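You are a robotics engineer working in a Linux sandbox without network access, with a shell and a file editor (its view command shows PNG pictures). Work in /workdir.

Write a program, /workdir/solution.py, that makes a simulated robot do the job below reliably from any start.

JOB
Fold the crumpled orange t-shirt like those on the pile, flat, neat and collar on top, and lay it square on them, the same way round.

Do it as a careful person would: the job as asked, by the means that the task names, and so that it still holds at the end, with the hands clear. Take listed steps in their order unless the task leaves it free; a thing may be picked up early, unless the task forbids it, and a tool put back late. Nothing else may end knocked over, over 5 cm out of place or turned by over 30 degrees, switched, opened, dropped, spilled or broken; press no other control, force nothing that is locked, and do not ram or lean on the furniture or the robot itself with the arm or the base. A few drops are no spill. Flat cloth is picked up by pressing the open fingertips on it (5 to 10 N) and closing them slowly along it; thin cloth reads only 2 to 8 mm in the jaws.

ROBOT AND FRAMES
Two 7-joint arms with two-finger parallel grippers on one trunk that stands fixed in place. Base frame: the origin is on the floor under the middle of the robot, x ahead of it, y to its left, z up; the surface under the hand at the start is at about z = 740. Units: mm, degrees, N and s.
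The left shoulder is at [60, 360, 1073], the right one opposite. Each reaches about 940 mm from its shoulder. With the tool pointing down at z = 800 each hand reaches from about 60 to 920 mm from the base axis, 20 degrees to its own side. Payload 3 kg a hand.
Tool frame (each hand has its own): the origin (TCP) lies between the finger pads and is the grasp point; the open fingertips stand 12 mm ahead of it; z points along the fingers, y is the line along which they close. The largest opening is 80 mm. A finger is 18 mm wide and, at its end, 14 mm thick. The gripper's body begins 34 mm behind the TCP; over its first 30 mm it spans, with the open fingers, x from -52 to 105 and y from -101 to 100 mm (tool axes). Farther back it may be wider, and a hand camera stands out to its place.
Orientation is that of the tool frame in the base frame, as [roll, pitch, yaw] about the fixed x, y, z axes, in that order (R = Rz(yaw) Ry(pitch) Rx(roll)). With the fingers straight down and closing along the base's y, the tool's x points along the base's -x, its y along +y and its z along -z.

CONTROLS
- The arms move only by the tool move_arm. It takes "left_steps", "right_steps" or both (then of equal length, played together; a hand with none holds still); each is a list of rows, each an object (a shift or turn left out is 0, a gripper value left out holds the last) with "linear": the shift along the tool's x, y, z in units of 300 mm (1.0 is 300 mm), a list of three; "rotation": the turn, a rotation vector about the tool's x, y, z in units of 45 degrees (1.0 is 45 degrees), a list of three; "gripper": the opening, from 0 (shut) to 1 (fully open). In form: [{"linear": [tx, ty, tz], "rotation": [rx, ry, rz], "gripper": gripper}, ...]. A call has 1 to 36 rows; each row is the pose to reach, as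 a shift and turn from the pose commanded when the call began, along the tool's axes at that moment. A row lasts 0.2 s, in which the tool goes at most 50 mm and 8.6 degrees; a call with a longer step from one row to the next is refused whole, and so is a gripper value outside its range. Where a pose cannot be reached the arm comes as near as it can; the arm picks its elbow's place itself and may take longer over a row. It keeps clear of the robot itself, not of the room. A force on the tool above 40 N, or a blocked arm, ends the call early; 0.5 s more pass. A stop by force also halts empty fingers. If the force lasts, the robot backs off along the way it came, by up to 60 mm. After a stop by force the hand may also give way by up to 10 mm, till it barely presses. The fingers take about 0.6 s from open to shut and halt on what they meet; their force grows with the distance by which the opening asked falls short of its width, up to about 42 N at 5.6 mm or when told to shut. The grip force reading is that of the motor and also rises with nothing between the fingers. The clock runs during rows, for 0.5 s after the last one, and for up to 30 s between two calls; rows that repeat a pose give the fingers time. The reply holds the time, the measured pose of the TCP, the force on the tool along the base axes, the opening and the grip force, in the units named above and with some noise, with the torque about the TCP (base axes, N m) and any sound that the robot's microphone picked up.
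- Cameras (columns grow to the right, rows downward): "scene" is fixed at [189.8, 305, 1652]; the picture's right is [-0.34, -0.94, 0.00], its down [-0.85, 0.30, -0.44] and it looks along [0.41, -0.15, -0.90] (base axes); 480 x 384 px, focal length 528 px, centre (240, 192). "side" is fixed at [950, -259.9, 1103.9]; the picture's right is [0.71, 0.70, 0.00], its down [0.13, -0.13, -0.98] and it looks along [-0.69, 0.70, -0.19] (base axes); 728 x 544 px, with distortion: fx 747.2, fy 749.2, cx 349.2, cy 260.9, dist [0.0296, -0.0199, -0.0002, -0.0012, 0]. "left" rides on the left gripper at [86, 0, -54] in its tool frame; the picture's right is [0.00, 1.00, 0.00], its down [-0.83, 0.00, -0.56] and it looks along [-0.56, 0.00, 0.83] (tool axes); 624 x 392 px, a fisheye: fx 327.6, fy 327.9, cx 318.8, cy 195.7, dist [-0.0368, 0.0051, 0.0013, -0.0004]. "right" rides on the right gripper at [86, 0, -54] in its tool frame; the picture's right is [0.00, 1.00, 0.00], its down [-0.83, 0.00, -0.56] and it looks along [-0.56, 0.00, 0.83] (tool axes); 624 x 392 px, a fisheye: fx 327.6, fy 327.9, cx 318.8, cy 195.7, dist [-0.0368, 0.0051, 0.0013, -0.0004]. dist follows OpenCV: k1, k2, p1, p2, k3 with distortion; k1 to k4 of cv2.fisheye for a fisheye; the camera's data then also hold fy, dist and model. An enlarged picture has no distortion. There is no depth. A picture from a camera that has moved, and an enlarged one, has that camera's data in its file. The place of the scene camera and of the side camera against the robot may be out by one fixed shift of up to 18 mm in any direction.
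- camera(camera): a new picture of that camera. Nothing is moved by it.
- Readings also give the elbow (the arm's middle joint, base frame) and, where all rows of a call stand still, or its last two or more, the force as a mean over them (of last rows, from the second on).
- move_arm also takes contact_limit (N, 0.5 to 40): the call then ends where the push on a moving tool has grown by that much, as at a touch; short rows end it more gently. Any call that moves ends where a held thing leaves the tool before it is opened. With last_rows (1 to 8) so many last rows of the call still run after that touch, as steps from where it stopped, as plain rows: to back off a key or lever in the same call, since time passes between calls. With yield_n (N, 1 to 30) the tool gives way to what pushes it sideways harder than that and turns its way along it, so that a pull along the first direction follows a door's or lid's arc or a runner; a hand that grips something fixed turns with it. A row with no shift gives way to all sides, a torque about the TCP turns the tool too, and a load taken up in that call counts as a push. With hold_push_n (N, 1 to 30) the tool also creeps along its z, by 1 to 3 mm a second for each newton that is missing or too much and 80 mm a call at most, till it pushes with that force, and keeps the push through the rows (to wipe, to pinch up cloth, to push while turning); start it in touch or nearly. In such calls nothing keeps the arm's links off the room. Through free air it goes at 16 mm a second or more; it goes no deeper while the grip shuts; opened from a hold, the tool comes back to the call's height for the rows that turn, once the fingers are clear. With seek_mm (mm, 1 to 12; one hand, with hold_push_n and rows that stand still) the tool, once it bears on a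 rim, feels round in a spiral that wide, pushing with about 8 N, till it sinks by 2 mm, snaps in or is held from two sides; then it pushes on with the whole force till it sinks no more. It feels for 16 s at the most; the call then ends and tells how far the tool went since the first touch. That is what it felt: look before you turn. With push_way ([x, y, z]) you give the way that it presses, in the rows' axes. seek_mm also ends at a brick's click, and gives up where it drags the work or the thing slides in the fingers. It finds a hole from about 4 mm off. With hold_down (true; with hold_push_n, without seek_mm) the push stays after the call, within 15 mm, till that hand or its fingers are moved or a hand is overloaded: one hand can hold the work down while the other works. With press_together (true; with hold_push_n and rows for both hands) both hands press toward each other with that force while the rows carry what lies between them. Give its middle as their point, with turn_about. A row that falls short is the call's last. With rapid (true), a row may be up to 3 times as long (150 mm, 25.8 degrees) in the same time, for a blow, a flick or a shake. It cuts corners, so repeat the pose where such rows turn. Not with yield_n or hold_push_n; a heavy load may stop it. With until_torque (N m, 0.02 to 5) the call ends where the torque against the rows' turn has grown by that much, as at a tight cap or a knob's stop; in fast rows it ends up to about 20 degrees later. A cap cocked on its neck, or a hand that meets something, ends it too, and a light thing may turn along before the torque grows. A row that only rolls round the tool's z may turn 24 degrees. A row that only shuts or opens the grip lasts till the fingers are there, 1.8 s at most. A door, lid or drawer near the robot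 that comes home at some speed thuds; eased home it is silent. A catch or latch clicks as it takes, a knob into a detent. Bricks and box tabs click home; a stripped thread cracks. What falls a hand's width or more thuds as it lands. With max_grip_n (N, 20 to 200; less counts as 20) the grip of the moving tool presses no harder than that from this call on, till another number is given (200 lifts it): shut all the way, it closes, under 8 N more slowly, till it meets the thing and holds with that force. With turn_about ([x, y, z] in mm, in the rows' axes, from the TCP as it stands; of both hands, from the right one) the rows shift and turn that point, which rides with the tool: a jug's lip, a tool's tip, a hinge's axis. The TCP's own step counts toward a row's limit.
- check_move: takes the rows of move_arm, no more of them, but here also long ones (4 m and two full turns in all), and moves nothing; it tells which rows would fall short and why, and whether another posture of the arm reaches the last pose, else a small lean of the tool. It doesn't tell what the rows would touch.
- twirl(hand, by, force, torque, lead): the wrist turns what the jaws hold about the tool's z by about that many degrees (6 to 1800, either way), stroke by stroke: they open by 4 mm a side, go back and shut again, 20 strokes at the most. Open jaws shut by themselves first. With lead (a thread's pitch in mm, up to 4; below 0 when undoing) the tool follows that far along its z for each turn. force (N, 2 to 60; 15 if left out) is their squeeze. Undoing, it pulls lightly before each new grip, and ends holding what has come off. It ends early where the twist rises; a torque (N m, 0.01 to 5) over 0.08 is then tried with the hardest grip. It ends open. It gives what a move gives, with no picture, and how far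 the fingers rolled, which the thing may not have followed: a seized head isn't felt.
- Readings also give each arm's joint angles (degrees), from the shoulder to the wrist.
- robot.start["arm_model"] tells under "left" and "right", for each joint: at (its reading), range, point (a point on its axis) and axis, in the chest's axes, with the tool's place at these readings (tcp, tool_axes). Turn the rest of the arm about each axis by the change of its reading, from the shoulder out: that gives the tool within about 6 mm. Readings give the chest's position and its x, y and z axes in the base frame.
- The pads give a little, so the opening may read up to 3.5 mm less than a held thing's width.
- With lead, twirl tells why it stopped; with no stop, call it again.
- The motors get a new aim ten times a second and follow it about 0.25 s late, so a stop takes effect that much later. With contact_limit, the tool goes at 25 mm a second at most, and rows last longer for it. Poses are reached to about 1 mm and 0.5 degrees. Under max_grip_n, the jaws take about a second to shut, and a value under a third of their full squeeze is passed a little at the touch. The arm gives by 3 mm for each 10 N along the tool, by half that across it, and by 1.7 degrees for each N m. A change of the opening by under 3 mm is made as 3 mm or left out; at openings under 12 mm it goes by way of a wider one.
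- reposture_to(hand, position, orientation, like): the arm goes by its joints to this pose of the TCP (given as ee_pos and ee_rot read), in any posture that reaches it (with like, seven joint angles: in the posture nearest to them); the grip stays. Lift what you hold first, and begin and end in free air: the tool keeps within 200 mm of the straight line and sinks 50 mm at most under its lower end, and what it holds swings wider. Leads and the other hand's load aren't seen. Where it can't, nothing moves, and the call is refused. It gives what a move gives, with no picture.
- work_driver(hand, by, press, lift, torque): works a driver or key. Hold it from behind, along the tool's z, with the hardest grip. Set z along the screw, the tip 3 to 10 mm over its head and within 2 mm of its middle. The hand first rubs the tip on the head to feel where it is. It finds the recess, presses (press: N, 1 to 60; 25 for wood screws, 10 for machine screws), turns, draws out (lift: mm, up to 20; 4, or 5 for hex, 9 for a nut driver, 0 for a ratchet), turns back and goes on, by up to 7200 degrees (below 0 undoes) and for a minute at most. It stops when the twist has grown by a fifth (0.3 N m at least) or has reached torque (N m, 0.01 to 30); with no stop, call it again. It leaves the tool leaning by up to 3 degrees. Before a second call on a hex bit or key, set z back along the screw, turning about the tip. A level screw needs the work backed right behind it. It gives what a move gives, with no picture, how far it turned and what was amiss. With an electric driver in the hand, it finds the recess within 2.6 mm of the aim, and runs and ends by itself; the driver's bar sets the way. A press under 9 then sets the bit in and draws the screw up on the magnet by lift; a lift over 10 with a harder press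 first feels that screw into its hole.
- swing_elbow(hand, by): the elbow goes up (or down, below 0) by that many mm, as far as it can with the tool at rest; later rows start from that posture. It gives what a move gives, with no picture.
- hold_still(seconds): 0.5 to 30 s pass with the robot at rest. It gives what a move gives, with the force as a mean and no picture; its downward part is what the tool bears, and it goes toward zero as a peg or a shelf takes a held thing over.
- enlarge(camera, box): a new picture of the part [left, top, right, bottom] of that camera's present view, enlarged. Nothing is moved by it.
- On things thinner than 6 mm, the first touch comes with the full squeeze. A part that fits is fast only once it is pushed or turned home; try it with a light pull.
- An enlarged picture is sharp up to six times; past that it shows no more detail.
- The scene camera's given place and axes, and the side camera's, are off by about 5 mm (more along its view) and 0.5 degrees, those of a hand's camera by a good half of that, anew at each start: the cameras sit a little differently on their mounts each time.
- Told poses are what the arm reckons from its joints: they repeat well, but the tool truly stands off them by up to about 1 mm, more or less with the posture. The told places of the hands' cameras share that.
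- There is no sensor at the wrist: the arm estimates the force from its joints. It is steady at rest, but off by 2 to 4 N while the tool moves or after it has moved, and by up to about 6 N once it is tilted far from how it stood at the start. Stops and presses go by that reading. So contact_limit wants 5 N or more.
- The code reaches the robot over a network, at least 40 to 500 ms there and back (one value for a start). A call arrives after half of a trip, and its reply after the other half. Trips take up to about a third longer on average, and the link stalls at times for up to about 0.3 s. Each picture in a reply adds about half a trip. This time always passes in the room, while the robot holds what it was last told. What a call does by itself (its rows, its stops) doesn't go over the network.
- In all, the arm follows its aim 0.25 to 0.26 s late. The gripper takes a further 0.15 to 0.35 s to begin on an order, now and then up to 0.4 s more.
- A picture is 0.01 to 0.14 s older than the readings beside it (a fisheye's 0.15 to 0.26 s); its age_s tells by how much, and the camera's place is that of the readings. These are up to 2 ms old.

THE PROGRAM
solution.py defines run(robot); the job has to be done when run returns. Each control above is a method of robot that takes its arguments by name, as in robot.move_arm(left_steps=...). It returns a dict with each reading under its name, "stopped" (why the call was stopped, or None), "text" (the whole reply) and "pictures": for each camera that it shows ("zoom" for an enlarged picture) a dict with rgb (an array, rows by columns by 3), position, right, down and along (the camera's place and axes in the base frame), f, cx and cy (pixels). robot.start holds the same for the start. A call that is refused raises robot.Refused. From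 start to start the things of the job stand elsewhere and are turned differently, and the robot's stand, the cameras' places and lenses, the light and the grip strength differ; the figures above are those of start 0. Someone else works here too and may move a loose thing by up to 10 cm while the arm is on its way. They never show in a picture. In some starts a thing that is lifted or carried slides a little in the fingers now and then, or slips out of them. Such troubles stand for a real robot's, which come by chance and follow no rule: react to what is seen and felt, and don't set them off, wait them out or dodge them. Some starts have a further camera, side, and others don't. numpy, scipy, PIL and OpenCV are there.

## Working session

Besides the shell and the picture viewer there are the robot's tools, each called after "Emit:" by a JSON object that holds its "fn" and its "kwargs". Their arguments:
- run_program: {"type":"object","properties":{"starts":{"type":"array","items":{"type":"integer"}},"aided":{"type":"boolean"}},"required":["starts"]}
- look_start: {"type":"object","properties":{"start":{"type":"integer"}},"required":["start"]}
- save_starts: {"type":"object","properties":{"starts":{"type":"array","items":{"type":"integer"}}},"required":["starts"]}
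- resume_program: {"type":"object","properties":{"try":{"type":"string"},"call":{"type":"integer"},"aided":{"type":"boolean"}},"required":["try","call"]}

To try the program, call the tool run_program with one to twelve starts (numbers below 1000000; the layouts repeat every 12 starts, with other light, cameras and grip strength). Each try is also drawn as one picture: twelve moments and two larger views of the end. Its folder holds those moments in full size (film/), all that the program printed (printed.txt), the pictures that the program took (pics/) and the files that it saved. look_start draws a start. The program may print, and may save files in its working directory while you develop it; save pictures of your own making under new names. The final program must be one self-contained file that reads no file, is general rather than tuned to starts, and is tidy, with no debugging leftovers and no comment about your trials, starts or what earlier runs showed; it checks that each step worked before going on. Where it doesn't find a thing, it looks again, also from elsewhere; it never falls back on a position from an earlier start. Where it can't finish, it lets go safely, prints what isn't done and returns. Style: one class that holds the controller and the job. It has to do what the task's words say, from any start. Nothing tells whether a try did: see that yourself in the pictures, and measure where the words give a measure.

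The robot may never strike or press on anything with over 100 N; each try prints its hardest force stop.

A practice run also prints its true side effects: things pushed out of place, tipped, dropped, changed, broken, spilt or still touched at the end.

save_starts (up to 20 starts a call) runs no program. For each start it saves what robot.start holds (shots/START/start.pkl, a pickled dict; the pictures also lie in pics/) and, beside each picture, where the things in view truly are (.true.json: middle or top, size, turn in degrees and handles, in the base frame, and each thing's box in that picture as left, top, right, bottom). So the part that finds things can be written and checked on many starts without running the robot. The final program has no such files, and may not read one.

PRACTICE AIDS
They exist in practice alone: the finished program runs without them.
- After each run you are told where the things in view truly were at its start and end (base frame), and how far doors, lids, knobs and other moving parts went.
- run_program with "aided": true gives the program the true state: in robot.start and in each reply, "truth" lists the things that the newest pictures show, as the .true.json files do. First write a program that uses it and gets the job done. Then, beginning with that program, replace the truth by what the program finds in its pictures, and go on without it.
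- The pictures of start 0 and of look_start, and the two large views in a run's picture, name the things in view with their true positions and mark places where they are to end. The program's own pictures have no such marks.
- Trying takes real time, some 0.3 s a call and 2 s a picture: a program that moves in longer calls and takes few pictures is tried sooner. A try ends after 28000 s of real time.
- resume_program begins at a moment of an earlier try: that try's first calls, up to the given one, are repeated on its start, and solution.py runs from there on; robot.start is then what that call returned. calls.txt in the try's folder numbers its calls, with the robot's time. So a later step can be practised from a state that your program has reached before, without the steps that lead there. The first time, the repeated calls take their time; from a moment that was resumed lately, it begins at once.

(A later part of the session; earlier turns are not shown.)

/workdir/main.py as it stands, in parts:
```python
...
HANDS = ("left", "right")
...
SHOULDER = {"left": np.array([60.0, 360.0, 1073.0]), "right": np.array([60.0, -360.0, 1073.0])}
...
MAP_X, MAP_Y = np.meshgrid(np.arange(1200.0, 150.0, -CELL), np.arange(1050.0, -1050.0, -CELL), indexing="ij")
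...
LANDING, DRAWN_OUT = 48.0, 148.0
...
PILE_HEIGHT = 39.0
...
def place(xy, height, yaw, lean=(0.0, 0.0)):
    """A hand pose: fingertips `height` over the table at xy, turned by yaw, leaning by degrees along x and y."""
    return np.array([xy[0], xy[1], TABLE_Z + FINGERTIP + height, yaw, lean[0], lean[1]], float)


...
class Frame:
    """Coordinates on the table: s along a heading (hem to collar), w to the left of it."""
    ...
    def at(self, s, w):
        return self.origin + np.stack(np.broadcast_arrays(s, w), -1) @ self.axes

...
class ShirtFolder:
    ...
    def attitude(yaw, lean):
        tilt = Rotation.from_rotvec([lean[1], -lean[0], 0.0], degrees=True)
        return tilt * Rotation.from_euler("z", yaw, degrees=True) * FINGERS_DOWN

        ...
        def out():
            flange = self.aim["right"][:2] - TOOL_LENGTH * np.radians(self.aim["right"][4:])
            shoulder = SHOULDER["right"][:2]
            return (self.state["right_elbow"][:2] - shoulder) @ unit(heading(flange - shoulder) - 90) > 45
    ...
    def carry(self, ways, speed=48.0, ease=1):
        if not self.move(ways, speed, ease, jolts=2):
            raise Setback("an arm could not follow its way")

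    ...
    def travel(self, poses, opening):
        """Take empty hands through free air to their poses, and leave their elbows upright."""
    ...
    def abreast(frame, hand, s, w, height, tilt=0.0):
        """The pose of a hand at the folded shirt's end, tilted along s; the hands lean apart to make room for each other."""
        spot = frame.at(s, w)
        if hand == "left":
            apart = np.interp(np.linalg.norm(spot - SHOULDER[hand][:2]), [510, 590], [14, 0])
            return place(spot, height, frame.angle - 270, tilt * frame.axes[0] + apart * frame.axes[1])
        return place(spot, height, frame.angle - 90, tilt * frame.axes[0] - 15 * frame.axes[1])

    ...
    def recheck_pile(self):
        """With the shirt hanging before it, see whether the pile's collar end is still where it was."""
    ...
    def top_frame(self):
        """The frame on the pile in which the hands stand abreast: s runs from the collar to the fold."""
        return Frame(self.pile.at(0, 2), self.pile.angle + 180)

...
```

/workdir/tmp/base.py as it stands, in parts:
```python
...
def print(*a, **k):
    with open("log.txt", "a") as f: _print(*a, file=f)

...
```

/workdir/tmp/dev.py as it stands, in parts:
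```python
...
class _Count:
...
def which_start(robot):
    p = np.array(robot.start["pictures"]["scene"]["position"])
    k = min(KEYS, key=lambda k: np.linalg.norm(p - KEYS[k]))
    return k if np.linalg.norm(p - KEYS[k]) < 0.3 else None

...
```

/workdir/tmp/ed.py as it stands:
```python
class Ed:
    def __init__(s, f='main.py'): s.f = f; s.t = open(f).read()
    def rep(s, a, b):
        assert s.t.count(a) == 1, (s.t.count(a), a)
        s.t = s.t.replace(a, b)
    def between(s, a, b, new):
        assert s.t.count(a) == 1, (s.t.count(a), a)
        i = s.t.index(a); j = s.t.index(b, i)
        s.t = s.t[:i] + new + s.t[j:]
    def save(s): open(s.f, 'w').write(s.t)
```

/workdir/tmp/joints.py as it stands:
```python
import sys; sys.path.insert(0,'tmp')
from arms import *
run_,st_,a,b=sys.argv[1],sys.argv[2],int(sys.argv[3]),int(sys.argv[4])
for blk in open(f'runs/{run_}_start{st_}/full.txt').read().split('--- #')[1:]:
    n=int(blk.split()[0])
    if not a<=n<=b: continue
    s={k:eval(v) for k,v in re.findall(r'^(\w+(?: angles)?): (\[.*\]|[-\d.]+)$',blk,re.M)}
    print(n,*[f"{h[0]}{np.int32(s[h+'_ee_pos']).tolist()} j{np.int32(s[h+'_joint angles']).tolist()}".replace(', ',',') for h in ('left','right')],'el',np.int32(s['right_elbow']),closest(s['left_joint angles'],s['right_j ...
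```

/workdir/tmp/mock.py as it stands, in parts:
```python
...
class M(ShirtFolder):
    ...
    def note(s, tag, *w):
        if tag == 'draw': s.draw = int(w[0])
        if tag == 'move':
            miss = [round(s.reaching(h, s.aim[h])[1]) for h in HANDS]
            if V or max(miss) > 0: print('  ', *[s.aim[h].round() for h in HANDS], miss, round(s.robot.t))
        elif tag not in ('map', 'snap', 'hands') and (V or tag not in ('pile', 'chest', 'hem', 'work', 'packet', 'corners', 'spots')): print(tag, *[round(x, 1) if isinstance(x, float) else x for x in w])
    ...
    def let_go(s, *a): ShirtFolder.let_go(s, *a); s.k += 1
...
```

```bash
cd /workdir && python tmp/joints.py 025 0 38 39; python tmp/joints.py 025 22 24 49 | cut -c1-190; grep -h "leant" runs/025_start*/full.txt; sed -n '/--- #28 /,/--- #29 /p' runs/025_start22/full.txt
```

```text
38 l[571,316,866] j[6,18,-1,124,2,50,-177] r[349,316,865] j[62,44,9,84,-27,48,85] el [ 180 -106 1239] [(195, 'base', 'cam')] 
39 l[294,91,1125] j[-6,-36,33,138,40,94,-75] r[298,-131,1122] j[50,-35,-18,143,16,82,-57] el [   5 -467 1375] [(246, 'hand', 'hand')] OUT
24 l[524,193,963] j[8,2,11,132,2,51,-161] r[298,190,963] j[62,14,6,118,-22,44,83] el [ 123 -215 1359] [(191, 'j2', 'cam')] 
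25 l[512,372,769] j[0,24,0,135,0,33,-181] r[291,369,771] j[72,61,3,68,-23,48,88] el [ 150  -56 1152] [(147, 'base', 'cam')] 
26 l[512,371,770] j[0,24,0,135,0,33,-181] r[291,368,771] j[72,61,3,68,-23,48,88] el [ 150  -56 1152] [(147, 'base', 'cam')] 
27 l[509,434,849] j[-5,13,-2,136,-1,43,-186] r[290,427,831] j[57,76,46,44,-65,69,94] el [ 180  -57 1090] [(146, 'base', 'cam')] 
28 l[510,434,849] j[-5,13,-2,136,-1,44,-186] r[290,427,831] j[57,76,46,44,-65,69,94] el [ 180  -57 1090] [(146, 'base', 'cam')] 
29 l[510,434,849] j[-5,13,-2,136,-1,44,-186] r[290,308,831] j[34,56,49,91,-69,57,110] el [ 268 -143 1201] [(143, 'base', 'cam')] 
30 l[510,434,849] j[-5,13,-2,136,-1,44,-186] r[290,308,832] j[57,43,17,94,-40,41,99] el [ 185 -114 1246] [(142, 'base', 'cam')] 
31 l[509,439,859] j[-6,12,-3,136,-1,45,-183] r[294,187,841] j[51,27,16,121,-43,28,101] el [ 178 -177 1317] [(223, 'base', 'cam')] 
32 l[509,439,859] j[-6,12,-3,136,-1,45,-183] r[294,187,841] j[51,27,16,121,-43,28,101] el [ 178 -177 1317] [(223, 'base', 'cam')] 
33 l[507,465,914] j[-5,5,-6,134,-2,53,-163] r[314,181,898] j[43,21,22,121,-30,34,88] el [ 172 -209 1340] [(226, 'j2', 'cam')] 
34 l[507,465,914] j[-5,5,-6,134,-2,53,-163] r[314,181,898] j[43,21,22,121,-31,34,88] el [ 172 -209 1340] [(225, 'j2', 'cam')] 
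35 l[505,490,970] j[-6,0,-8,131,-3,61,-143] r[334,175,955] j[37,16,26,119,-19,41,76] el [ 162 -234 1357] [(215, 'j2', 'cam')] 
36 l[494,640,1292] j[-16,4,-14,78,-6,110,-32] r[451,140,1293] j[32,28,27,48,0,109,56] el [ 220 -214 1317] [(294, 'elbow', 'cam')] 
37 l[494,640,1292] j[-16,4,-14,78,-6,110,-32] r[452,140,1291] j[43,26,7,48,8,109,52] el [ 209 -205 1317] [(295, 'elbow', 'cam')] 
38 l[422,380,1292] j[-4,-22,1,106,0,110,-4] r[444,-91,1291] j[30,-5,0,90,8,107,32] el [ 105 -332 1395] [(332, 'hand', 'hand')] 
39 l[513,393,848] j[8,14,-12,135,8,45,-190] r[293,377,847] j[56,63,34,59,-50,70,94] el [ 194  -72 1151] [(135, 'base', 'cam')] 
41 l[513,392,787] j[9,23,-12,134,13,37,-194] r[293,388,787] j[60,72,32,50,-50,68,93] el [ 182  -57 1100] [(147, 'base', 'cam')] 
42 l[513,392,756] j[7,28,-10,133,14,34,-195] r[293,389,757] j[61,76,30,47,-50,66,92] el [ 177  -55 1077] [(159, 'base', 'cam')] 
43 l[514,392,756] j[7,28,-10,133,14,34,-195] r[293,390,757] j[61,76,30,47,-50,65,93] el [ 178  -54 1079] [(160, 'base', 'cam')] 
44 l[514,392,757] j[9,27,-11,133,13,33,-193] r[293,389,757] j[60,75,30,49,-50,65,93] el [ 180  -57 1083] [(159, 'base', 'cam')] 
45 l[514,379,757] j[10,27,-11,133,12,33,-191] r[294,376,757] j[58,71,30,57,-51,62,95] el [ 193  -62 1104] [(158, 'base', 'cam')] 
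46 l[514,379,757] j[10,27,-11,133,12,33,-191] r[293,376,757] j[58,71,30,57,-51,62,95] el [ 193  -62 1104] [(157, 'base', 'cam')] 
47 l[514,379,757] j[10,27,-11,133,12,33,-191] r[293,376,758] j[69,67,9,58,-29,55,89] el [ 160  -52 1119] [(157, 'base', 'cam')] 
48 l[516,319,866] j[16,12,-11,135,5,47,-178] r[292,315,865] j[64,42,11,89,-29,48,91] el [ 163 -108 1253] [(142, 'base', 'cam')] 
49 l[310,121,1125] j[24,-31,5,140,26,85,-66] r[314,-100,1126] j[61,-32,-24,140,13,78,-53] el [  40 -468 1381] [(246, 'hand', 'hand')] OUT
the right forearm leant on something, up to 38 N
the right forearm leant on something, up to 34 N
the right forearm leant on something, up to 29 N
the right forearm leant on something, up to 36 N
the right forearm leant on something, up to 36 N
the right forearm leant on something, up to 32 N
--- #28 swing_elbow {'hand': 'right', 'by': 300} 
time: 75.1
left_ee_pos: [510.1, 434.4, 849.9]
left_ee_rot: [179.9, 13.7, 1.1]
left_contact_force: [1.7, -0.2, 0.3]
left_moment: [0.0, 0.41, -0.15]
left_opening: 40.0
left_gripper_force: 0.0
left_joint angles: [-5.9, 13.4, -2.9, 136.2, -1.5, 44.0, -186.6]
left_elbow: [212.1, 380.0, 1361.0]
right_ee_pos: [290.8, 427.5, 831.6]
right_ee_rot: [176.1, 15.9, -179.7]
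right_contact_force: [-0.6, -0.2, 1.4]
right_moment: [-0.09, -0.14, -0.12]
right_opening: 40.0
right_gripper_force: 0.0
right_joint angles: [57.7, 76.9, 46.7, 44.1, -65.0, 69.1, 94.6]
right_elbow: [180.1, -57.2, 1090.0]
right hand out of reach, approached as far as the arm can: row 1
chest position: [-0.1, 0.0, 1072.9]
chest axes: [[1.0, 0.0, 0.0], [0.0, 1.0, 0.0], [0.0, 0.0, 1.0]]
--- #29 move_arm {'left_steps': 3, 'right_steps': 3} 
```

```bash
cd /workdir && cat > tmp/e3.py <<'EOF'
import sys; sys.path.insert(0,'tmp')
from ed import Ed
e=Ed()
e.between('''        """The pose of a hand at the folded shirt's end, tilted''','''    def corners''','''        """The pose of a hand at the folded shirt's end, tilted along s; one behind the other, the hands lean apart."""
        spot = frame.at(s, w)
        apart = -15 if hand == "right" else np.interp(np.linalg.norm(spot - SHOULDER[hand][:2]), [510, 590], [14, 0])
        lean = tilt * frame.axes[0] + apart * frame.axes[0, 1] * frame.axes[1]
        return place(spot, height, frame.angle - (90 if hand == "right" else 270), lean)

''')
e.between('''        self.carry({hand: [self.abreast(frame, hand, 0.6 * hang, w, 0.68 * hang),''','''        self.note("snap")
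        self.let_go(HANDS, -48''','''        self.carry({hand: [self.abreast(frame, hand, 0.6 * hang, w, 0.68 * hang),
                           *[self.abreast(turned, hand, 0, w, hang + 75) for turned in turning],
                           self.abreast(top, hand, 95, w, PILE_HEIGHT + hang + 50, 10)] for hand, w in ws.items()}, 32, ease=4)
        self.note("snap")
        self.recheck_pile()
        top = self.top_frame()
        # Wrists tilted away from the robot keep the elbows from backing out.
        self.carry({hand: [self.abreast(top, hand, hang - 6 - LANDING, w, PILE_HEIGHT + hang + 45, 30)] for hand, w in ws.items()}, 25, ease=4)
        stations = (0, 1.1), (0.02, 0.98), (0.22, 0.875), (0.54, 0.64), (0.77, 0.41), (0.94, 0.19), (1, 0.075)
        self.carry({hand: [self.abreast(top, hand, (1 - along) * (hang - 6) - LANDING, w, PILE_HEIGHT + up * hang, 30 * (1 - along))
                           - along * askew[hand] for along, up in stations] for hand, w in ws.items()}, 25, ease=2)
''')
e.rep("(s > -90) & (np.abs(w) < 280) & (MAP_Y > self.right_edge), 30000)","(s > 0) & (np.abs(w) < 280) & (MAP_Y > self.right_edge), 15000)")
e.save()
EOF
python tmp/e3.py; cat main.py tmp/dev.py tmp/probe_arms.py > solution.py;  for s in 0 5; do python tmp/mock.py 020 $s | tail -8; done
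```

```text
aside 0 -12.6
dip left -4.4
dip right -4.5
recheck [0.7 0.9] -0.6 280.0
inspect [-90.4   0.8] -0.6 [184. 178. 141. 141.] front [184. 184. 184. 183. 184. 184. 184.] back [-177. -178. -177.] left [141. 141. 140.] right [-140. -140. -141.]
inspect [ 9.6 -0.1] -0.6 [184. 178. 141. 141.] front [184. 184. 184. 183. 184. 184. 184.] back [-177. -178. -177.] left [141. 141. 140.] right [-140. -140. -141.]
end
work [481.2 129.2] time 214.99999999999997
aside 385 352.0
dip left -2.6
dip right -4.5
recheck [0. 0.] 0.0 278.0
inspect [-90.  -0.] 0.0 [183. 177. 139. 139.] front [183. 183. 183. 183. 183. 183. 183.] back [-178. -178. -178.] left [140. 140. 140.] right [-139. -139. -139.]
inspect [10.  0.] 0.0 [183. 177. 139. 139.] front [183. 183. 183. 183. 183. 183. 183.] back [-178. -178. -178.] left [140. 140. 140.] right [-139. -139. -139.]
end
work [ 566. -178.] time 251.39999999999986
```

Emit:
{"fn": "run_program", "kwargs": {"starts": [0,10,22,34], "aided": true}}

```text
start 0: the program ran to its end; ended at 116 s after 42 calls; force stops 0; side effects: none; picture: runs/026_start0/film.png
truly, at the start (base frame, mm): orange t-shirt middle [465.0, 389.0, 768.0], its own corners (two of the hem, then the upper outer ends) [[378.0, 175.0, 745.0], [296.0, 610.0, 742.0], [575.0, 418.0, 745.0], [549.0, 347.0, 741.0]], the middle of its top edge [528.0, 412.0, 779.0], 27% lying open; folded orange t-shirt middle [480.0, -94.0, 769.0], turned -89.0 degrees; folded orange t-shirt middle [486.0, -102.0, 749.0], turned -91.0 degrees
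truly, at the end (base frame, mm): orange t-shirt middle [771.0, 741.0, 778.0], its own corners (two of the hem, then the upper outer ends) [[678.0, 708.0, 743.0], [747.0, 871.0, 742.0], [792.0, 828.0, 741.0], [722.0, 620.0, 741.0]], the middle of its top edge [802.0, 724.0, 745.0], 14% lying open; folded orange t-shirt middle [480.0, -94.0, 769.0], turned -89.0 degrees; folded orange t-shirt middle [486.0, -102.0, 749.0], turned -91.0 degrees
Trying again: an arm could not follow its way
Not done: the shirt could not be folded

start 10: the program ran to its end; ended at 137 s after 58 calls; force stops 1, the hardest at 40 N; side effects: none; picture: runs/026_start10/film.png
truly, at the start (base frame, mm): orange t-shirt middle [478.0, 388.0, 768.0], its own corners (two of the hem, then the upper outer ends) [[401.0, 171.0, 745.0], [300.0, 601.0, 742.0], [587.0, 422.0, 745.0], [563.0, 350.0, 741.0]], the middle of its top edge [539.0, 414.0, 779.0], 26% lying open; folded orange t-shirt middle [480.0, -94.0, 769.0], turned -89.0 degrees; folded orange t-shirt middle [486.0, -102.0, 749.0], turned -91.0 degrees
truly, at the end (base frame, mm): orange t-shirt middle [757.0, 741.0, 776.0], its own corners (two of the hem, then the upper outer ends) [[660.0, 749.0, 743.0], [736.0, 867.0, 741.0], [765.0, 804.0, 741.0], [738.0, 616.0, 741.0]], the middle of its top edge [794.0, 727.0, 746.0], 15% lying open

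start 22: the program ran to its end; ended at 130 s after 50 calls; force stops 0; side effects: none; picture: runs/026_start22/film.png
truly, at the start (base frame, mm): orange t-shirt middle [477.0, 388.0, 768.0], its own corners (two of the hem, then the upper outer ends) [[400.0, 171.0, 745.0], [300.0, 602.0, 742.0], [587.0, 422.0, 745.0], [563.0, 350.0, 741.0]], the middle of its top edge [539.0, 414.0, 779.0], 26% lying open; folded orange t-shirt middle [480.0, -94.0, 769.0], turned -89.0 degrees; folded orange t-shirt middle [486.0, -102.0, 749.0], turned -91.0 degrees
truly, at the end (base frame, mm): orange t-shirt middle [763.0, 746.0, 778.0], its own corners (two of the hem, then the upper outer ends) [[668.0, 765.0, 742.0], [719.0, 866.0, 743.0], [761.0, 825.0, 741.0], [703.0, 606.0, 741.0]], the middle of its top edge [792.0, 733.0, 763.0], 15% lying open; folded orange t-shirt middle [480.0, -94.0, 769.0], turned -89.0 degrees; folded orange t-shirt middle [486.0, -102.0, 749.0], turned -91.0 degrees
Trying again: an arm could not follow its way
Not done: the shirt could not be folded

start 34: the program ran to its end; ended at 119 s after 45 calls; force stops 0; side effects: none; picture: runs/026_start34/film.png
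truly, at the start (base frame, mm): orange t-shirt middle [478.0, 388.0, 768.0], its own corners (two of the hem, then the upper outer ends) [[401.0, 171.0, 745.0], [300.0, 601.0, 742.0], [587.0, 422.0, 745.0], [563.0, 350.0, 741.0]], the middle of its top edge [539.0, 414.0, 779.0], 26% lying open; folded orange t-shirt middle [480.0, -94.0, 769.0], turned -89.0 degrees; folded orange t-shirt middle [486.0, -102.0, 749.0], turned -91.0 degrees
truly, at the end (base frame, mm): orange t-shirt middle [763.0, 746.0, 776.0], its own corners (two of the hem, then the upper outer ends) [[646.0, 760.0, 742.0], [733.0, 870.0, 745.0], [779.0, 819.0, 741.0], [720.0, 614.0, 743.0]], the middle of its top edge [782.0, 731.0, 748.0], 15% lying open; folded orange t-shirt middle [480.0, -94.0, 769.0], turned -89.0 degrees; folded orange t-shirt middle [486.0, -102.0, 749.0], turned -91.0 degrees
Trying again: an arm could not follow its way
Not done: the shirt could not be folded
```

```bash
cd /workdir && python tmp/joints.py 026 0 38 42; python tmp/joints.py 026 10 37 58 | cut -c1-190;python tmp/joints.py 026 34 41 45 ; grep -h "leant" runs/026_start*/full.txt; for s in 0 22 34; do grep '!!' runs/026_start$s/log.txt | tail -1 | cut -c1-400; done;  grep '!!' runs/026_start10/log.txt
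```

```text
38 l[572,315,865] j[9,18,-5,124,3,50,-177] r[349,315,865] j[61,44,9,84,-27,48,86] el [ 179 -106 1239] [(196, 'base', 'cam')] 
39 l[382,18,1126] j[-16,-20,53,120,22,80,-60] r[384,-204,1124] j[41,-30,-15,138,-3,80,-61] el [   4 -438 1384] [(222, 'cam', 'cam')] 
40 l[382,18,1126] j[-16,-20,53,121,22,80,-60] r[384,-204,1124] j[41,-30,-15,138,-3,80,-61] el [   5 -438 1384] [(223, 'cam', 'cam')] 
41 l[347,18,1125] j[-13,-22,51,122,25,85,-60] r[350,-205,1123] j[41,-33,-14,140,0,85,-59] el [  -7 -446 1381] [(221, 'l7', 'l7')] 
42 l[263,18,1121] j[-6,-27,47,127,34,96,-59] r[265,-204,1118] j[38,-38,-9,145,8,97,-58] el [ -36 -454 1370] [(221, 'l7', 'l7')] OUT
37 l[612,311,866] j[11,21,-6,121,4,43,-179] r[387,319,866] j[67,47,0,78,-18,49,80] el [ 173  -93 1223] [(206, 'fore', 'l7')] 
38 l[380,23,1127] j[-31,-32,62,120,32,86,-70] r[378,-199,1130] j[49,-33,-20,138,-6,81,-56] el [  12 -460 1380] [(222, 'cam', 'cam')] 
39 l[380,23,1127] j[-31,-32,62,120,32,86,-70] r[378,-199,1130] j[36,-31,-9,138,0,80,-61] el [  -7 -427 1386] [(222, 'cam', 'cam')] 
40 l[242,23,1122] j[-17,-37,54,128,42,105,-66] r[240,-199,1124] j[38,-41,-7,146,10,99,-56] el [ -47 -462 1364] [(222, 'cam', 'cam')] 
41 l[522,22,813] j[13,30,21,121,-21,31,-39] r[522,-201,815] j[28,18,-8,139,6,22,-51] el [ 223 -284 1346] [(195, 'hand', 'hand')] 
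42 l[522,22,813] j[13,30,21,121,-21,31,-39] r[522,-201,815] j[29,18,-8,139,6,22,-51] el [ 221 -285 1346] [(195, 'hand', 'hand')] 
43 l[585,22,893] j[9,28,24,110,-16,44,-47] r[584,-200,895] j[26,15,-9,127,3,37,-51] el [ 209 -300 1356] [(195, 'hand', 'hand')] 
44 l[585,23,980] j[7,20,27,108,-11,54,-50] r[584,-200,983] j[27,6,-10,125,1,48,-49] el [ 167 -321 1379] [(194, 'hand', 'hand')] 
45 l[423,380,1291] j[-17,-22,10,106,2,110,-7] r[442,-89,1294] j[31,-5,0,90,8,108,33] el [ 105 -332 1395] [(329, 'hand', 'hand')] 
46 l[530,20,887] j[8,22,27,120,-15,40,-43] r[530,-199,890] j[30,8,-11,138,2,33,-72] el [ 179 -309 1373] [(220, 'cam', 'cam')] 
47 l[530,20,887] j[23,20,12,120,-7,39,-49] r[530,-198,890] j[30,8,-11,138,2,33,-72] el [ 179 -309 1373] [(219, 'cam', 'cam')] 
48 l[530,20,826] j[24,28,11,120,-10,32,-47] r[530,-198,830] j[29,17,-9,137,6,25,-75] el [ 217 -288 1350] [(218, 'l7', 'l7')] 
49 l[531,21,791] j[25,32,10,119,-11,29,-46] r[530,-199,794] j[29,23,-9,136,10,20,-77] el [ 238 -273 1332] [(218, 'hand', 'hand')] 
50 l[531,21,791] j[25,32,10,119,-11,29,-46] r[530,-199,798] j[29,22,-9,136,9,21,-77] el [ 237 -274 1334] [(220, 'cam', 'cam')] 
51 l[531,21,791] j[25,32,10,119,-11,28,-46] r[530,-199,798] j[29,22,-9,136,9,21,-78] el [ 237 -274 1334] [(219, 'hand', 'hand')] 
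52 l[530,21,791] j[24,32,10,119,-11,28,-46] r[530,-199,798] j[29,22,-9,136,9,21,-78] el [ 237 -274 1334] [(219, 'l7', 'l7')] 
53 l[530,21,791] j[24,32,10,119,-11,28,-46] r[530,-198,795] j[29,23,-9,136,9,20,-78] el [ 238 -273 1332] [(220, 'cam', 'cam')] 
54 l[623,23,803] j[21,40,10,101,-10,38,-52] r[622,-201,803] j[25,31,-8,119,8,30,-80] el [ 276 -273 1301] [(225, 'cam', 'cam')] 
55 l[623,23,803] j[21,40,10,101,-10,38,-52] r[623,-201,803] j[25,31,-8,118,8,30,-80] el [ 278 -273 1300] [(223, 'l7', 'l7')] 
56 l[649,23,882] j[19,35,11,96,-9,48,-54] r[649,-201,882] j[26,25,-11,114,7,41,-79] el [ 254 -283 1324] [(224, 'cam', 'cam')] 
57 l[649,23,980] j[18,28,13,93,-7,59,-56] r[648,-201,979] j[26,16,-12,111,4,52,-77] el [ 216 -300 1354] [(225, 'cam', 'cam')] 
58 l[423,380,1291] j[-1,-22,-1,106,0,110,-2] r[445,-90,1292] j[35,-5,-3,90,7,107,33] el [ 107 -333 1394] [(331, 'hand', 'hand')] 
41 l[525,315,866] j[19,13,-14,133,6,47,-178] r[302,307,866] j[60,41,14,91,-32,47,91] el [ 173 -116 1257] [(154, 'base', 'cam')] 
42 l[374,16,1127] j[27,-12,15,122,10,77,-49] r[375,-206,1128] j[43,-32,-16,139,-4,81,-59] el [   1 -448 1381] [(222, 'cam', 'cam')] 
43 l[374,16,1127] j[27,-12,15,122,10,77,-49] r[375,-206,1128] j[43,-32,-16,139,-4,81,-59] el [   1 -448 1381] [(221, 'cam', 'cam')] 
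44 l[340,15,1125] j[29,-14,15,124,14,81,-49] r[341,-207,1126] j[43,-35,-15,141,-1,86,-58] el [ -11 -458 1376] [(221, 'l7', 'l7')] 
45 l[319,15,1126] j[29,-15,15,125,16,83,-48] r[320,-207,1126] j[41,-37,-12,142,1,89,-59] el [ -24 -456 1374] [(221, 'l7', 'l7')] OUT
the right forearm leant on something, up to 61 N
the right forearm leant on something, up to 63 N
the right forearm leant on something, up to 20 N
  #42 t=115.5 (209) l[263,18,1122] F[0,-4,2] o0.0 j[47,128,97,-60] r[266,-205,1118] F[0,-1,0] o0.0 j[-9,145,97,-59] !! ['stopped in row 6 (right hand): the arm was blocked (forearm on something outside); the commanded pose is now the measured one']
  #50 t=130.0 (207) l[379,31,1128] F[1,0,1] o0.0 j[19,124,77,-52] r[380,-194,1121] F[1,0,-1] o0.0 j[-21,139,80,-56] !! ['stopped in row 32 (right hand): the arm was blocked (forearm on something outside); the commanded pose is now the measured one']
  #45 t=118.5 (219) l[320,16,1126] F[0,1,-1] o0.0 j[16,125,83,-49] r[320,-208,1126] F[1,-2,2] o0.0 j[-12,142,89,-59] !! ['stopped in row 3 (right hand): the arm was blocked (forearm on something outside); the commanded pose is now the measured one']
  #39 t=98.8 (192) l[380,24,1127] F[2,-1,0] o0.0 j[63,121,86,-70] r[378,-199,1130] F[0,2,0] o0.0 j[-10,138,81,-62] !! ['right hand SHORT: row 1']
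  #52 t=126.3 (206) l[531,21,792] F[2,1,0] o0.0 j[10,120,29,-46] r[531,-199,798] F[-1,2,-1] o0.0 j[-10,137,21,-78] !! ['stopped in row 1 (left hand): the force on the tool passed its limit at 40 N (the readings are from after the stop); the commanded pose is now the measured one']
```

```bash
cd /workdir && cat > tmp/probe_elbow.py <<'EOF'

FAR, TILT, SIDE, J3, WX = 0, 30, 0, None, -25
class P(Dev):
    def tuck_elbow(s): return False
    def run(s):
        s.pile = Frame((475, -94), 0.0); frame = Frame((465, 75), 90.0); hang = 283; ws = {"left": -111, "right": 111}
        s.travel({h: place((450, 500 if h == "left" else 100), 400, 0) for h in HANDS}, 0)
        s.travel({h: s.abreast(frame, h, hang, w, 90) for h, w in ws.items()}, 0)
        s.note("BEGIN", s.robot.n)
        top = s.top_frame(); side = np.array([0, 0, 0, 0, 0, -SIDE])
        turning = [Frame(frame.at(0.2 * hang, -FAR * k / 5), angle) for k, angle in enumerate(np.linspace(frame.angle, top.angle, 6))]
        s.carry({h: [s.abreast(frame, h, 0.6 * hang, w, 0.68 * hang), *[s.abreast(t, h, 0, w, hang + 75) for t in turning],
                     s.abreast(top, h, WX, w, PILE_HEIGHT + hang + 50, 0)] for h, w in ws.items()}, 32, ease=4)
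        if J3 is not None:
            p = s.aim["right"]; q = list(s.state["right_joint angles"]); q[0] += q[2] - J3; q[2] = J3
            s.state = s.robot.reposture_to(hand="right", position=p[:3].tolist(), orientation=s.attitude(p[3], p[4:]).as_euler("xyz", degrees=True).tolist(), like=q)
        s.carry({h: [s.abreast(top, h, hang - 6 - LANDING, w, PILE_HEIGHT + hang + 45, TILT) + side] for h, w in ws.items()}, 25, ease=4)
        st = (0, 1.1), (0.02, 0.98), (0.22, 0.875), (0.54, 0.64), (0.77, 0.41), (0.94, 0.19), (1, 0.15)
        s.carry({h: [s.abreast(top, h, (1 - a) * (hang - 6) - LANDING, w, PILE_HEIGHT + up * hang, TILT * (1 - a)) + side * (1 - a) for a, up in st] for h, w in ws.items()}, 25, ease=2)
VARIANTS = {1: dict(FAR=120, WX=-145), 2: dict(FAR=120, WX=-145, SIDE=12), 5: dict(FAR=120, WX=-145, SIDE=16, TILT=45), 6: dict(J3=25), 7: dict(J3=40), 9: dict(J3=25, TILT=0), 11: dict(J3=40, TILT=15), 13: dict(J3=15), 4: dict(SIDE=20)}
def run(robot):
    v = VARIANTS.get(which_start(robot), {}); globals().update(v)
    f = P(_Count(robot)); f.note("variant", v); f.run()
EOF
cat main.py tmp/dev.py tmp/probe_elbow.py > solution.py
```

```text
(no output)
```

Emit:
{"fn": "run_program", "kwargs": {"starts": [1,2,4,5,6,7,9,11,13], "aided": true}}

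```text
start 1: the program ran to its end; ended at 55 s after 38 calls; force stops 0; side effects: shirt is still touched; picture: runs/027_start1/film.png
truly, at the start (base frame, mm): orange t-shirt middle [540.0, -131.0, 768.0], its own corners (two of the hem, then the upper outer ends) [[470.0, -351.0, 745.0], [355.0, 77.0, 742.0], [649.0, -94.0, 745.0], [627.0, -167.0, 741.0]], the middle of its top edge [602.0, -103.0, 779.0], 27% lying open; folded orange t-shirt middle [530.0, -544.0, 769.0], turned -89.0 degrees; folded orange t-shirt middle [536.0, -552.0, 749.0], turned -91.0 degrees
truly, at the end (base frame, mm): orange t-shirt middle [541.0, -131.0, 768.0], its own corners (two of the hem, then the upper outer ends) [[470.0, -351.0, 745.0], [355.0, 77.0, 742.0], [649.0, -94.0, 745.0], [627.0, -167.0, 741.0]], the middle of its top edge [602.0, -103.0, 779.0], 27% lying open; folded orange t-shirt middle [530.0, -544.0, 769.0], turned -89.0 degrees; folded orange t-shirt middle [536.0, -552.0, 749.0], turned -91.0 degrees

start 2: the program ran to its end; ended at 65 s after 38 calls; force stops 0; side effects: shirt is still touched; picture: runs/027_start2/film.png
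truly, at the start (base frame, mm): orange t-shirt middle [577.0, 43.0, 768.0], its own corners (two of the hem, then the upper outer ends) [[457.0, -154.0, 745.0], [447.0, 289.0, 742.0], [691.0, 54.0, 745.0], [653.0, -12.0, 741.0]], the middle of its top edge [643.0, 56.0, 779.0], 27% lying open; folded orange t-shirt middle [530.0, -444.0, 769.0], turned -89.0 degrees; folded orange t-shirt middle [536.0, -452.0, 749.0], turned -91.0 degrees
truly, at the end (base frame, mm): orange t-shirt middle [577.0, 43.0, 768.0], its own corners (two of the hem, then the upper outer ends) [[457.0, -154.0, 745.0], [447.0, 289.0, 742.0], [691.0, 54.0, 745.0], [653.0, -12.0, 741.0]], the middle of its top edge [643.0, 56.0, 779.0], 27% lying open; folded orange t-shirt middle [530.0, -444.0, 769.0], turned -89.0 degrees; folded orange t-shirt middle [536.0, -452.0, 749.0], turned -91.0 degrees

start 4: the program ran to its end; ended at 52 s after 36 calls; force stops 0; side effects: none; picture: runs/027_start4/film.png
truly, at the start (base frame, mm): orange t-shirt middle [631.0, 66.0, 768.0], its own corners (two of the hem, then the upper outer ends) [[534.0, -143.0, 745.0], [473.0, 295.0, 742.0], [742.0, 90.0, 745.0], [713.0, 20.0, 741.0]], the middle of its top edge [694.0, 87.0, 779.0], 27% lying open; folded orange t-shirt middle [630.0, -394.0, 769.0], turned -89.0 degrees; folded orange t-shirt middle [636.0, -402.0, 749.0], turned -91.0 degrees
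truly, at the end (base frame, mm): orange t-shirt middle [631.0, 66.0, 768.0], its own corners (two of the hem, then the upper outer ends) [[534.0, -143.0, 745.0], [473.0, 295.0, 742.0], [742.0, 90.0, 745.0], [713.0, 20.0, 741.0]], the middle of its top edge [694.0, 87.0, 779.0], 27% lying open; folded orange t-shirt middle [630.0, -394.0, 769.0], turned -89.0 degrees; folded orange t-shirt middle [636.0, -402.0, 749.0], turned -91.0 degrees

start 5: the program ran to its end; ended at 56 s after 38 calls; force stops 0; side effects: none; picture: runs/027_start5/film.png
truly, at the start (base frame, mm): orange t-shirt middle [676.0, -54.0, 768.0], its own corners (two of the hem, then the upper outer ends) [[558.0, -252.0, 745.0], [540.0, 191.0, 742.0], [790.0, -42.0, 745.0], [753.0, -109.0, 741.0]], the middle of its top edge [741.0, -41.0, 780.0], 27% lying open; folded orange t-shirt middle [630.0, -494.0, 769.0], turned -89.0 degrees; folded orange t-shirt middle [636.0, -502.0, 749.0], turned -91.0 degrees
truly, at the end (base frame, mm): orange t-shirt middle [676.0, -54.0, 768.0], its own corners (two of the hem, then the upper outer ends) [[558.0, -252.0, 745.0], [540.0, 191.0, 742.0], [790.0, -42.0, 745.0], [753.0, -109.0, 741.0]], the middle of its top edge [741.0, -41.0, 780.0], 27% lying open; folded orange t-shirt middle [630.0, -494.0, 769.0], turned -89.0 degrees; folded orange t-shirt middle [636.0, -502.0, 749.0], turned -91.0 degrees

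start 6: the program ran to its end; ended at 48 s after 37 calls; force stops 0; side effects: none; picture: runs/027_start6/film.png
truly, at the start (base frame, mm): orange t-shirt middle [645.0, -80.0, 768.0], its own corners (two of the hem, then the upper outer ends) [[530.0, -280.0, 745.0], [509.0, 162.0, 742.0], [759.0, -66.0, 745.0], [723.0, -133.0, 741.0]], the middle of its top edge [711.0, -66.0, 779.0], 26% lying open; folded orange t-shirt middle [630.0, -494.0, 769.0], turned -89.0 degrees; folded orange t-shirt middle [636.0, -502.0, 749.0], turned -91.0 degrees
truly, at the end (base frame, mm): orange t-shirt middle [645.0, -80.0, 768.0], its own corners (two of the hem, then the upper outer ends) [[530.0, -280.0, 745.0], [509.0, 162.0, 742.0], [759.0, -66.0, 745.0], [723.0, -133.0, 741.0]], the middle of its top edge [711.0, -66.0, 779.0], 26% lying open; folded orange t-shirt middle [630.0, -494.0, 769.0], turned -89.0 degrees; folded orange t-shirt middle [636.0, -502.0, 749.0], turned -91.0 degrees

start 7: the program ran to its end; ended at 60 s after 36 calls; force stops 0; side effects: shirt is still touched; picture: runs/027_start7/film.png
truly, at the start (base frame, mm): orange t-shirt middle [528.0, 51.0, 768.0], its own corners (two of the hem, then the upper outer ends) [[512.0, -179.0, 745.0], [301.0, 210.0, 742.0], [625.0, 113.0, 745.0], [621.0, 37.0, 741.0]], the middle of its top edge [581.0, 93.0, 779.0], 27% lying open; folded orange t-shirt middle [480.0, -394.0, 769.0], turned -89.0 degrees; folded orange t-shirt middle [486.0, -402.0, 749.0], turned -91.0 degrees
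truly, at the end (base frame, mm): orange t-shirt middle [529.0, 51.0, 768.0], its own corners (two of the hem, then the upper outer ends) [[512.0, -179.0, 745.0], [301.0, 210.0, 742.0], [625.0, 113.0, 745.0], [621.0, 37.0, 741.0]], the middle of its top edge [581.0, 92.0, 779.0], 27% lying open; folded orange t-shirt middle [480.0, -394.0, 769.0], turned -89.0 degrees; folded orange t-shirt middle [486.0, -402.0, 749.0], turned -91.0 degrees

start 9: the program ran to its end; ended at 55 s after 35 calls; force stops 0; side effects: none; picture: runs/027_start9/film.png
truly, at the start (base frame, mm): orange t-shirt middle [533.0, 46.0, 768.0], its own corners (two of the hem, then the upper outer ends) [[505.0, -183.0, 745.0], [314.0, 216.0, 742.0], [633.0, 102.0, 745.0], [626.0, 27.0, 741.0]], the middle of its top edge [588.0, 85.0, 779.0], 27% lying open; folded orange t-shirt middle [480.0, -394.0, 769.0], turned -89.0 degrees; folded orange t-shirt middle [486.0, -402.0, 749.0], turned -91.0 degrees
truly, at the end (base frame, mm): orange t-shirt middle [533.0, 46.0, 768.0], its own corners (two of the hem, then the upper outer ends) [[505.0, -183.0, 745.0], [314.0, 216.0, 742.0], [633.0, 102.0, 745.0], [626.0, 27.0, 741.0]], the middle of its top edge [588.0, 84.0, 779.0], 27% lying open; folded orange t-shirt middle [480.0, -394.0, 769.0], turned -89.0 degrees; folded orange t-shirt middle [486.0, -402.0, 749.0], turned -91.0 degrees

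start 11: the program ran to its end; ended at 58 s after 38 calls; force stops 0; side effects: shirt is still touched; picture: runs/027_start11/film.png
truly, at the start (base frame, mm): orange t-shirt middle [540.0, -172.0, 768.0], its own corners (two of the hem, then the upper outer ends) [[439.0, -379.0, 745.0], [388.0, 61.0, 742.0], [653.0, -150.0, 745.0], [621.0, -219.0, 741.0]], the middle of its top edge [605.0, -153.0, 779.0], 26% lying open; folded orange t-shirt middle [530.0, -644.0, 769.0], turned -89.0 degrees; folded orange t-shirt middle [536.0, -652.0, 749.0], turned -91.0 degrees
truly, at the end (base frame, mm): orange t-shirt middle [541.0, -172.0, 768.0], its own corners (two of the hem, then the upper outer ends) [[439.0, -379.0, 745.0], [388.0, 61.0, 742.0], [653.0, -150.0, 745.0], [621.0, -219.0, 741.0]], the middle of its top edge [605.0, -153.0, 779.0], 26% lying open; folded orange t-shirt middle [530.0, -644.0, 769.0], turned -89.0 degrees

start 13: the program ran to its end; ended at 56 s after 37 calls; force stops 0; side effects: shirt is still touched; picture: runs/027_start13/film.png
truly, at the start (base frame, mm): orange t-shirt middle [540.0, -131.0, 768.0], its own corners (two of the hem, then the upper outer ends) [[470.0, -351.0, 745.0], [355.0, 77.0, 742.0], [649.0, -94.0, 745.0], [627.0, -167.0, 741.0]], the middle of its top edge [602.0, -103.0, 779.0], 27% lying open; folded orange t-shirt middle [530.0, -544.0, 769.0], turned -89.0 degrees; folded orange t-shirt middle [536.0, -552.0, 749.0], turned -91.0 degrees
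truly, at the end (base frame, mm): orange t-shirt middle [540.0, -131.0, 768.0], its own corners (two of the hem, then the upper outer ends) [[470.0, -351.0, 745.0], [355.0, 77.0, 742.0], [649.0, -94.0, 745.0], [627.0, -167.0, 741.0]], the middle of its top edge [601.0, -103.0, 779.0], 27% lying open; folded orange t-shirt middle [530.0, -544.0, 769.0], turned -89.0 degrees; folded orange t-shirt middle [536.0, -552.0, 749.0], turned -91.0 degrees
```

```bash
cd /workdir && cat > tmp/elb.py <<'EOF'
import re,sys,glob,numpy as np
for d in sorted(glob.glob(f'runs/{sys.argv[1]}_start*')):
    log=open(d+'/log.txt').read(); b=int(re.search(r'BEGIN (\d+)',log)[1]); print(d[5:],log.split('\n')[0], log.count('!!'))
    S=[{k:eval(v) for k,v in re.findall(r'^(\w+(?: angles)?): (\[.*\]|[-\d.]+)$',blk,re.M)} for blk in open(d+'/full.txt').read().split('--- #')[1:]][b:]
    print('  ey',*[int(s['right_elbow'][1]) for s in S[5:]]); print('  j3',*[int(s['right_joint angles'][2]) for s in S[5:]]); print('  lj3',*[int(s['left_joint angles'][2]) for s in S[5:]])
EOF
python tmp/elb.py 027
```

```text
027_start1 variant {'FAR': 120, 'WX': -145} 0
  ey -320 -301 -266 -270 -303 -325 -338 -366 -398 -427 -454 -471 -460 -429 -393 -355 -312 -282
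  j3 -5 -9 -10 -15 -18 -21 -20 -17 -17 -14 -11 -11 -12 -14 -15 -17 -17 -15
  lj3 28 26 25 28 36 37 38 40 40 39 40 39 43 45 46 43 38 30
027_start11 variant {'J3': 40, 'TILT': 15} 0
  ey -344 -341 -317 -332 -377 -404 -321 -319 -322 -329 -347 -345 -323 -314 -319 -339 -355
  j3 -4 -10 -13 -15 -23 -26 25 24 22 22 21 23 26 29 32 31 27
  lj3 20 25 27 32 43 50 50 49 48 45 42 46 51 56 56 45 37
027_start13 variant {'J3': 15} 0
  ey -342 -340 -316 -331 -379 -405 -356 -361 -373 -387 -406 -399 -378 -358 -340 -324 -311
  j3 -4 -9 -12 -15 -23 -26 4 4 4 4 4 5 5 5 5 4 2
  lj3 20 25 26 34 43 49 49 49 49 46 44 47 52 55 50 43 34
027_start2 variant {'FAR': 120, 'WX': -145, 'SIDE': 12} 0
  ey -394 -406 -384 -404 -462 -498 -509 -526 -544 -563 -578 -587 -585 -575 -563 -544 -529 -522
  j3 -76 -85 -94 -94 -87 -84 -79 -70 -62 -55 -49 -47 -52 -60 -70 -83 -98 -110
  lj3 27 25 24 27 35 35 37 39 38 37 36 35 38 42 45 43 37 29
027_start4 variant {'SIDE': 20} 0
  ey -342 -339 -316 -331 -376 -402 -413 -429 -440 -454 -440 -417 -389 -351 -305 -269
  j3 -4 -9 -12 -14 -22 -26 -23 -20 -16 -12 -14 -17 -20 -23 -24 -22
  lj3 23 25 27 34 43 50 48 46 40 35 40 45 50 51 40 31
027_start5 variant {'FAR': 120, 'WX': -145, 'SIDE': 16, 'TILT': 45} 0
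  ey -303 -303 -301 -310 -329 -342 -337 -328 -316 -311 -306 -306 -304 -306 -311 -323 -341 -358
  j3 42 37 36 34 31 27 27 27 31 31 32 32 35 34 35 35 32 28
  lj3 23 21 20 23 27 31 33 35 35 33 32 32 34 37 38 36 30 22
027_start6 variant {'J3': 25} 0
  ey -340 -338 -316 -329 -367 -394 -340 -344 -351 -361 -373 -367 -349 -339 -332 -330 -328
  j3 1 -4 -6 -9 -13 -20 14 13 13 12 12 14 16 16 17 16 13
  lj3 21 24 26 32 43 49 49 49 46 45 43 46 49 51 50 41 33
027_start7 variant {'J3': 40} 0
  ey -334 -330 -314 -326 -358 -375 -314 -312 -313 -315 -324 -317 -311 -308 -318 -341 -353
  j3 11 5 3 0 -4 -9 28 27 25 24 23 26 28 32 34 33 26
  lj3 17 17 19 25 32 37 37 37 40 38 38 40 41 42 39 35 28
027_start9 variant {'J3': 25, 'TILT': 0} 0
  ey -334 -331 -314 -325 -358 -377 -335 -337 -347 -363 -397 -387 -355 -333 -325 -334 -340
  j3 11 5 2 0 -4 -9 17 17 16 17 18 21 22 23 24 24 19
  lj3 22 21 25 31 39 45 45 44 45 42 42 46 51 57 60 47 39
```

```bash
cd /workdir && for s in 2 5; do grep -n "refused\|BEGIN" runs/027_start$s/log.txt; python tmp/joints.py 027 $s 8 24 | cut -c1-170; done
```

```text
17:BEGIN 15
8 l[493,450,1046] j[7,-14,-18,137,-6,61,-69] r[416,134,1045] j[51,10,3,109,-6,57,58] el [ 142 -248 1368] [(215, 'hand', 'hand')] 
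9 l[508,433,1007] j[10,-8,-19,136,-4,57,-89] r[404,147,1007] j[52,13,4,112,-8,51,62] el [ 145 -236 1362] [(215, 'hand', 'hand')] 
10 l[523,416,969] j[12,-2,-19,135,-2,53,-111] r[393,158,969] j[54,16,4,114,-12,45,67] el [ 151 -221 1353] [(222, 'hand', 'hand')] 
11 l[539,398,931] j[13,5,-17,133,1,51,-133] r[381,171,932] j[56,19,3,115,-16,40,72] el [ 156 -202 1342] [(235, 'wrist', 'hand')] 
12 l[555,381,894] j[12,12,-14,129,3,49,-154] r[370,183,893] j[59,24,2,114,-19,37,77] el [ 162 -181 1326] [(241, 'wrist', 'hand')] 
13 l[569,364,855] j[9,19,-9,126,4,47,-175] r[358,196,856] j[62,29,0,113,-24,33,82] el [ 163 -159 1309] [(252, 'hand', 'hand')] 
14 l[575,358,842] j[10,22,-10,124,5,47,-183] r[352,288,842] j[66,42,1,91,-22,42,83] el [ 168 -107 1248] [(206, 'base', 'cam')] 
15 l[575,358,842] j[10,22,-9,124,5,47,-183] r[353,358,841] j[68,55,2,67,-20,53,81] el [ 167  -72 1182] [(194, 'base', 'cam')] 
16 l[575,324,872] j[12,18,-8,124,4,49,-179] r[353,323,873] j[67,45,2,81,-20,49,82] el [ 165  -98 1236] [(198, 'base', 'cam')] 
17 l[575,252,937] j[16,11,-5,122,3,56,-171] r[353,254,937] j[64,28,2,100,-20,46,80] el [ 152 -156 1311] [(210, 'fore', 'l7')] 
18 l[576,198,1013] j[19,6,-2,117,3,63,-164] r[353,199,1013] j[62,14,3,110,-18,50,76] el [ 131 -217 1357] [(191, 'fore', 'l7')] 
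19 l[576,144,1091] j[-8,4,31,109,0,71,-156] r[354,144,1091] j[59,2,3,115,-16,56,71] el [ 103 -277 1386] [(177, 'fore', 'l7')] 
20 l[592,163,1110] j[-9,4,29,107,0,71,-143] r[379,102,1109] j[135,-17,-72,120,-31,58,60] el [ 165 -353 1381] [(200, 'fore', 'l7')] 
21 l[603,200,1109] j[-10,3,27,108,1,70,-126] r[429,65,1108] j[135,-27,-76,119,-35,60,35] el [ 208 -394 1362] [(228, 'fore', 'l7')] 
22 l[600,226,1109] j[-12,0,25,112,3,68,-108] r[488,38,1109] j[141,-35,-85,111,-37,68,9] el [ 249 -406 1334] [(230, 'cam', 'hand')] 
23 l[590,240,1109] j[-12,-2,24,115,2,66,-88] r[554,25,1110] j[152,-42,-94,95,-41,80,-17] el [ 290 -384 1302] [(221, 'hand', 'hand')] 
24 l[593,189,1112] j[-9,0,27,111,0,68,-72] r[594,-31,1112] j[149,-43,-94,93,-43,84,-32] el [ 293 -404 1298] [(221, 'cam', 'cam')] 
17:BEGIN 15
8 l[494,450,1045] j[11,-14,-22,136,-7,61,-68] r[417,133,1044] j[51,10,4,109,-6,57,58] el [ 141 -249 1369] [(216, 'hand', 'hand')] 
9 l[509,433,1007] j[15,-8,-23,136,-5,57,-89] r[404,146,1007] j[52,12,4,112,-8,51,62] el [ 146 -235 1363] [(216, 'hand', 'hand')] 
10 l[524,416,969] j[17,-1,-24,135,-2,53,-111] r[392,158,969] j[54,16,4,114,-12,45,66] el [ 152 -220 1354] [(224, 'hand', 'hand')] 
11 l[540,398,931] j[17,5,-22,132,1,51,-133] r[381,170,931] j[56,19,4,115,-16,40,72] el [ 157 -202 1342] [(236, 'hand', 'hand')] 
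12 l[555,382,893] j[16,12,-18,129,5,49,-155] r[369,182,894] j[58,24,3,115,-20,36,77] el [ 162 -182 1327] [(244, 'wrist', 'hand')] 
13 l[570,364,855] j[15,20,-16,125,7,47,-177] r[358,194,856] j[62,29,1,113,-24,33,83] el [ 163 -160 1309] [(253, 'hand', 'hand')] 
14 l[576,357,841] j[14,22,-14,124,7,47,-185] r[353,287,843] j[66,42,2,91,-22,42,83] el [ 169 -107 1250] [(208, 'base', 'cam')] 
15 l[576,358,841] j[14,22,-14,124,7,47,-185] r[352,357,842] j[68,55,2,68,-20,53,81] el [ 169  -72 1185] [(193, 'base', 'cam')] 
16 l[575,323,873] j[16,18,-13,124,6,50,-180] r[352,323,873] j[67,45,2,81,-21,49,82] el [ 166  -98 1235] [(197, 'base', 'cam')] 
17 l[575,253,937] j[20,12,-10,122,5,56,-172] r[353,253,936] j[64,28,3,100,-21,46,80] el [ 152 -157 1311] [(209, 'fore', 'l7')] 
18 l[576,197,1012] j[23,6,-7,117,3,63,-165] r[353,198,1013] j[61,14,3,110,-18,50,76] el [ 131 -218 1358] [(189, 'fore', 'l7')] 
19 l[575,144,1091] j[-4,4,27,109,0,71,-157] r[353,144,1091] j[59,1,3,115,-16,57,71] el [ 102 -277 1385] [(175, 'fore', 'l7')] 
20 l[592,162,1109] j[-5,4,25,107,0,71,-143] r[380,100,1109] j[5,-7,50,121,-4,51,42] el [  64 -295 1392] [(199, 'fore', 'l7')] 
21 l[602,199,1110] j[-7,3,23,108,1,70,-126] r[428,65,1109] j[6,-6,42,121,3,51,8] el [  77 -303 1394] [(229, 'fore', 'l7')] 
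22 l[600,226,1110] j[-8,0,21,112,2,68,-108] r[487,38,1109] j[4,1,37,113,1,58,-18] el [ 127 -303 1388] [(230, 'hand', 'hand')] 
23 l[590,239,1109] j[-8,-2,20,115,2,67,-88] r[554,23,1110] j[4,13,36,99,-7,68,-38] el [ 193 -301 1364] [(222, 'cam', 'cam')] 
24 l[593,190,1113] j[-5,0,23,111,0,67,-72] r[593,-30,1113] j[0,14,34,96,-8,71,-52] el [ 205 -310 1360] [(221, 'cam', 'cam')] 
```

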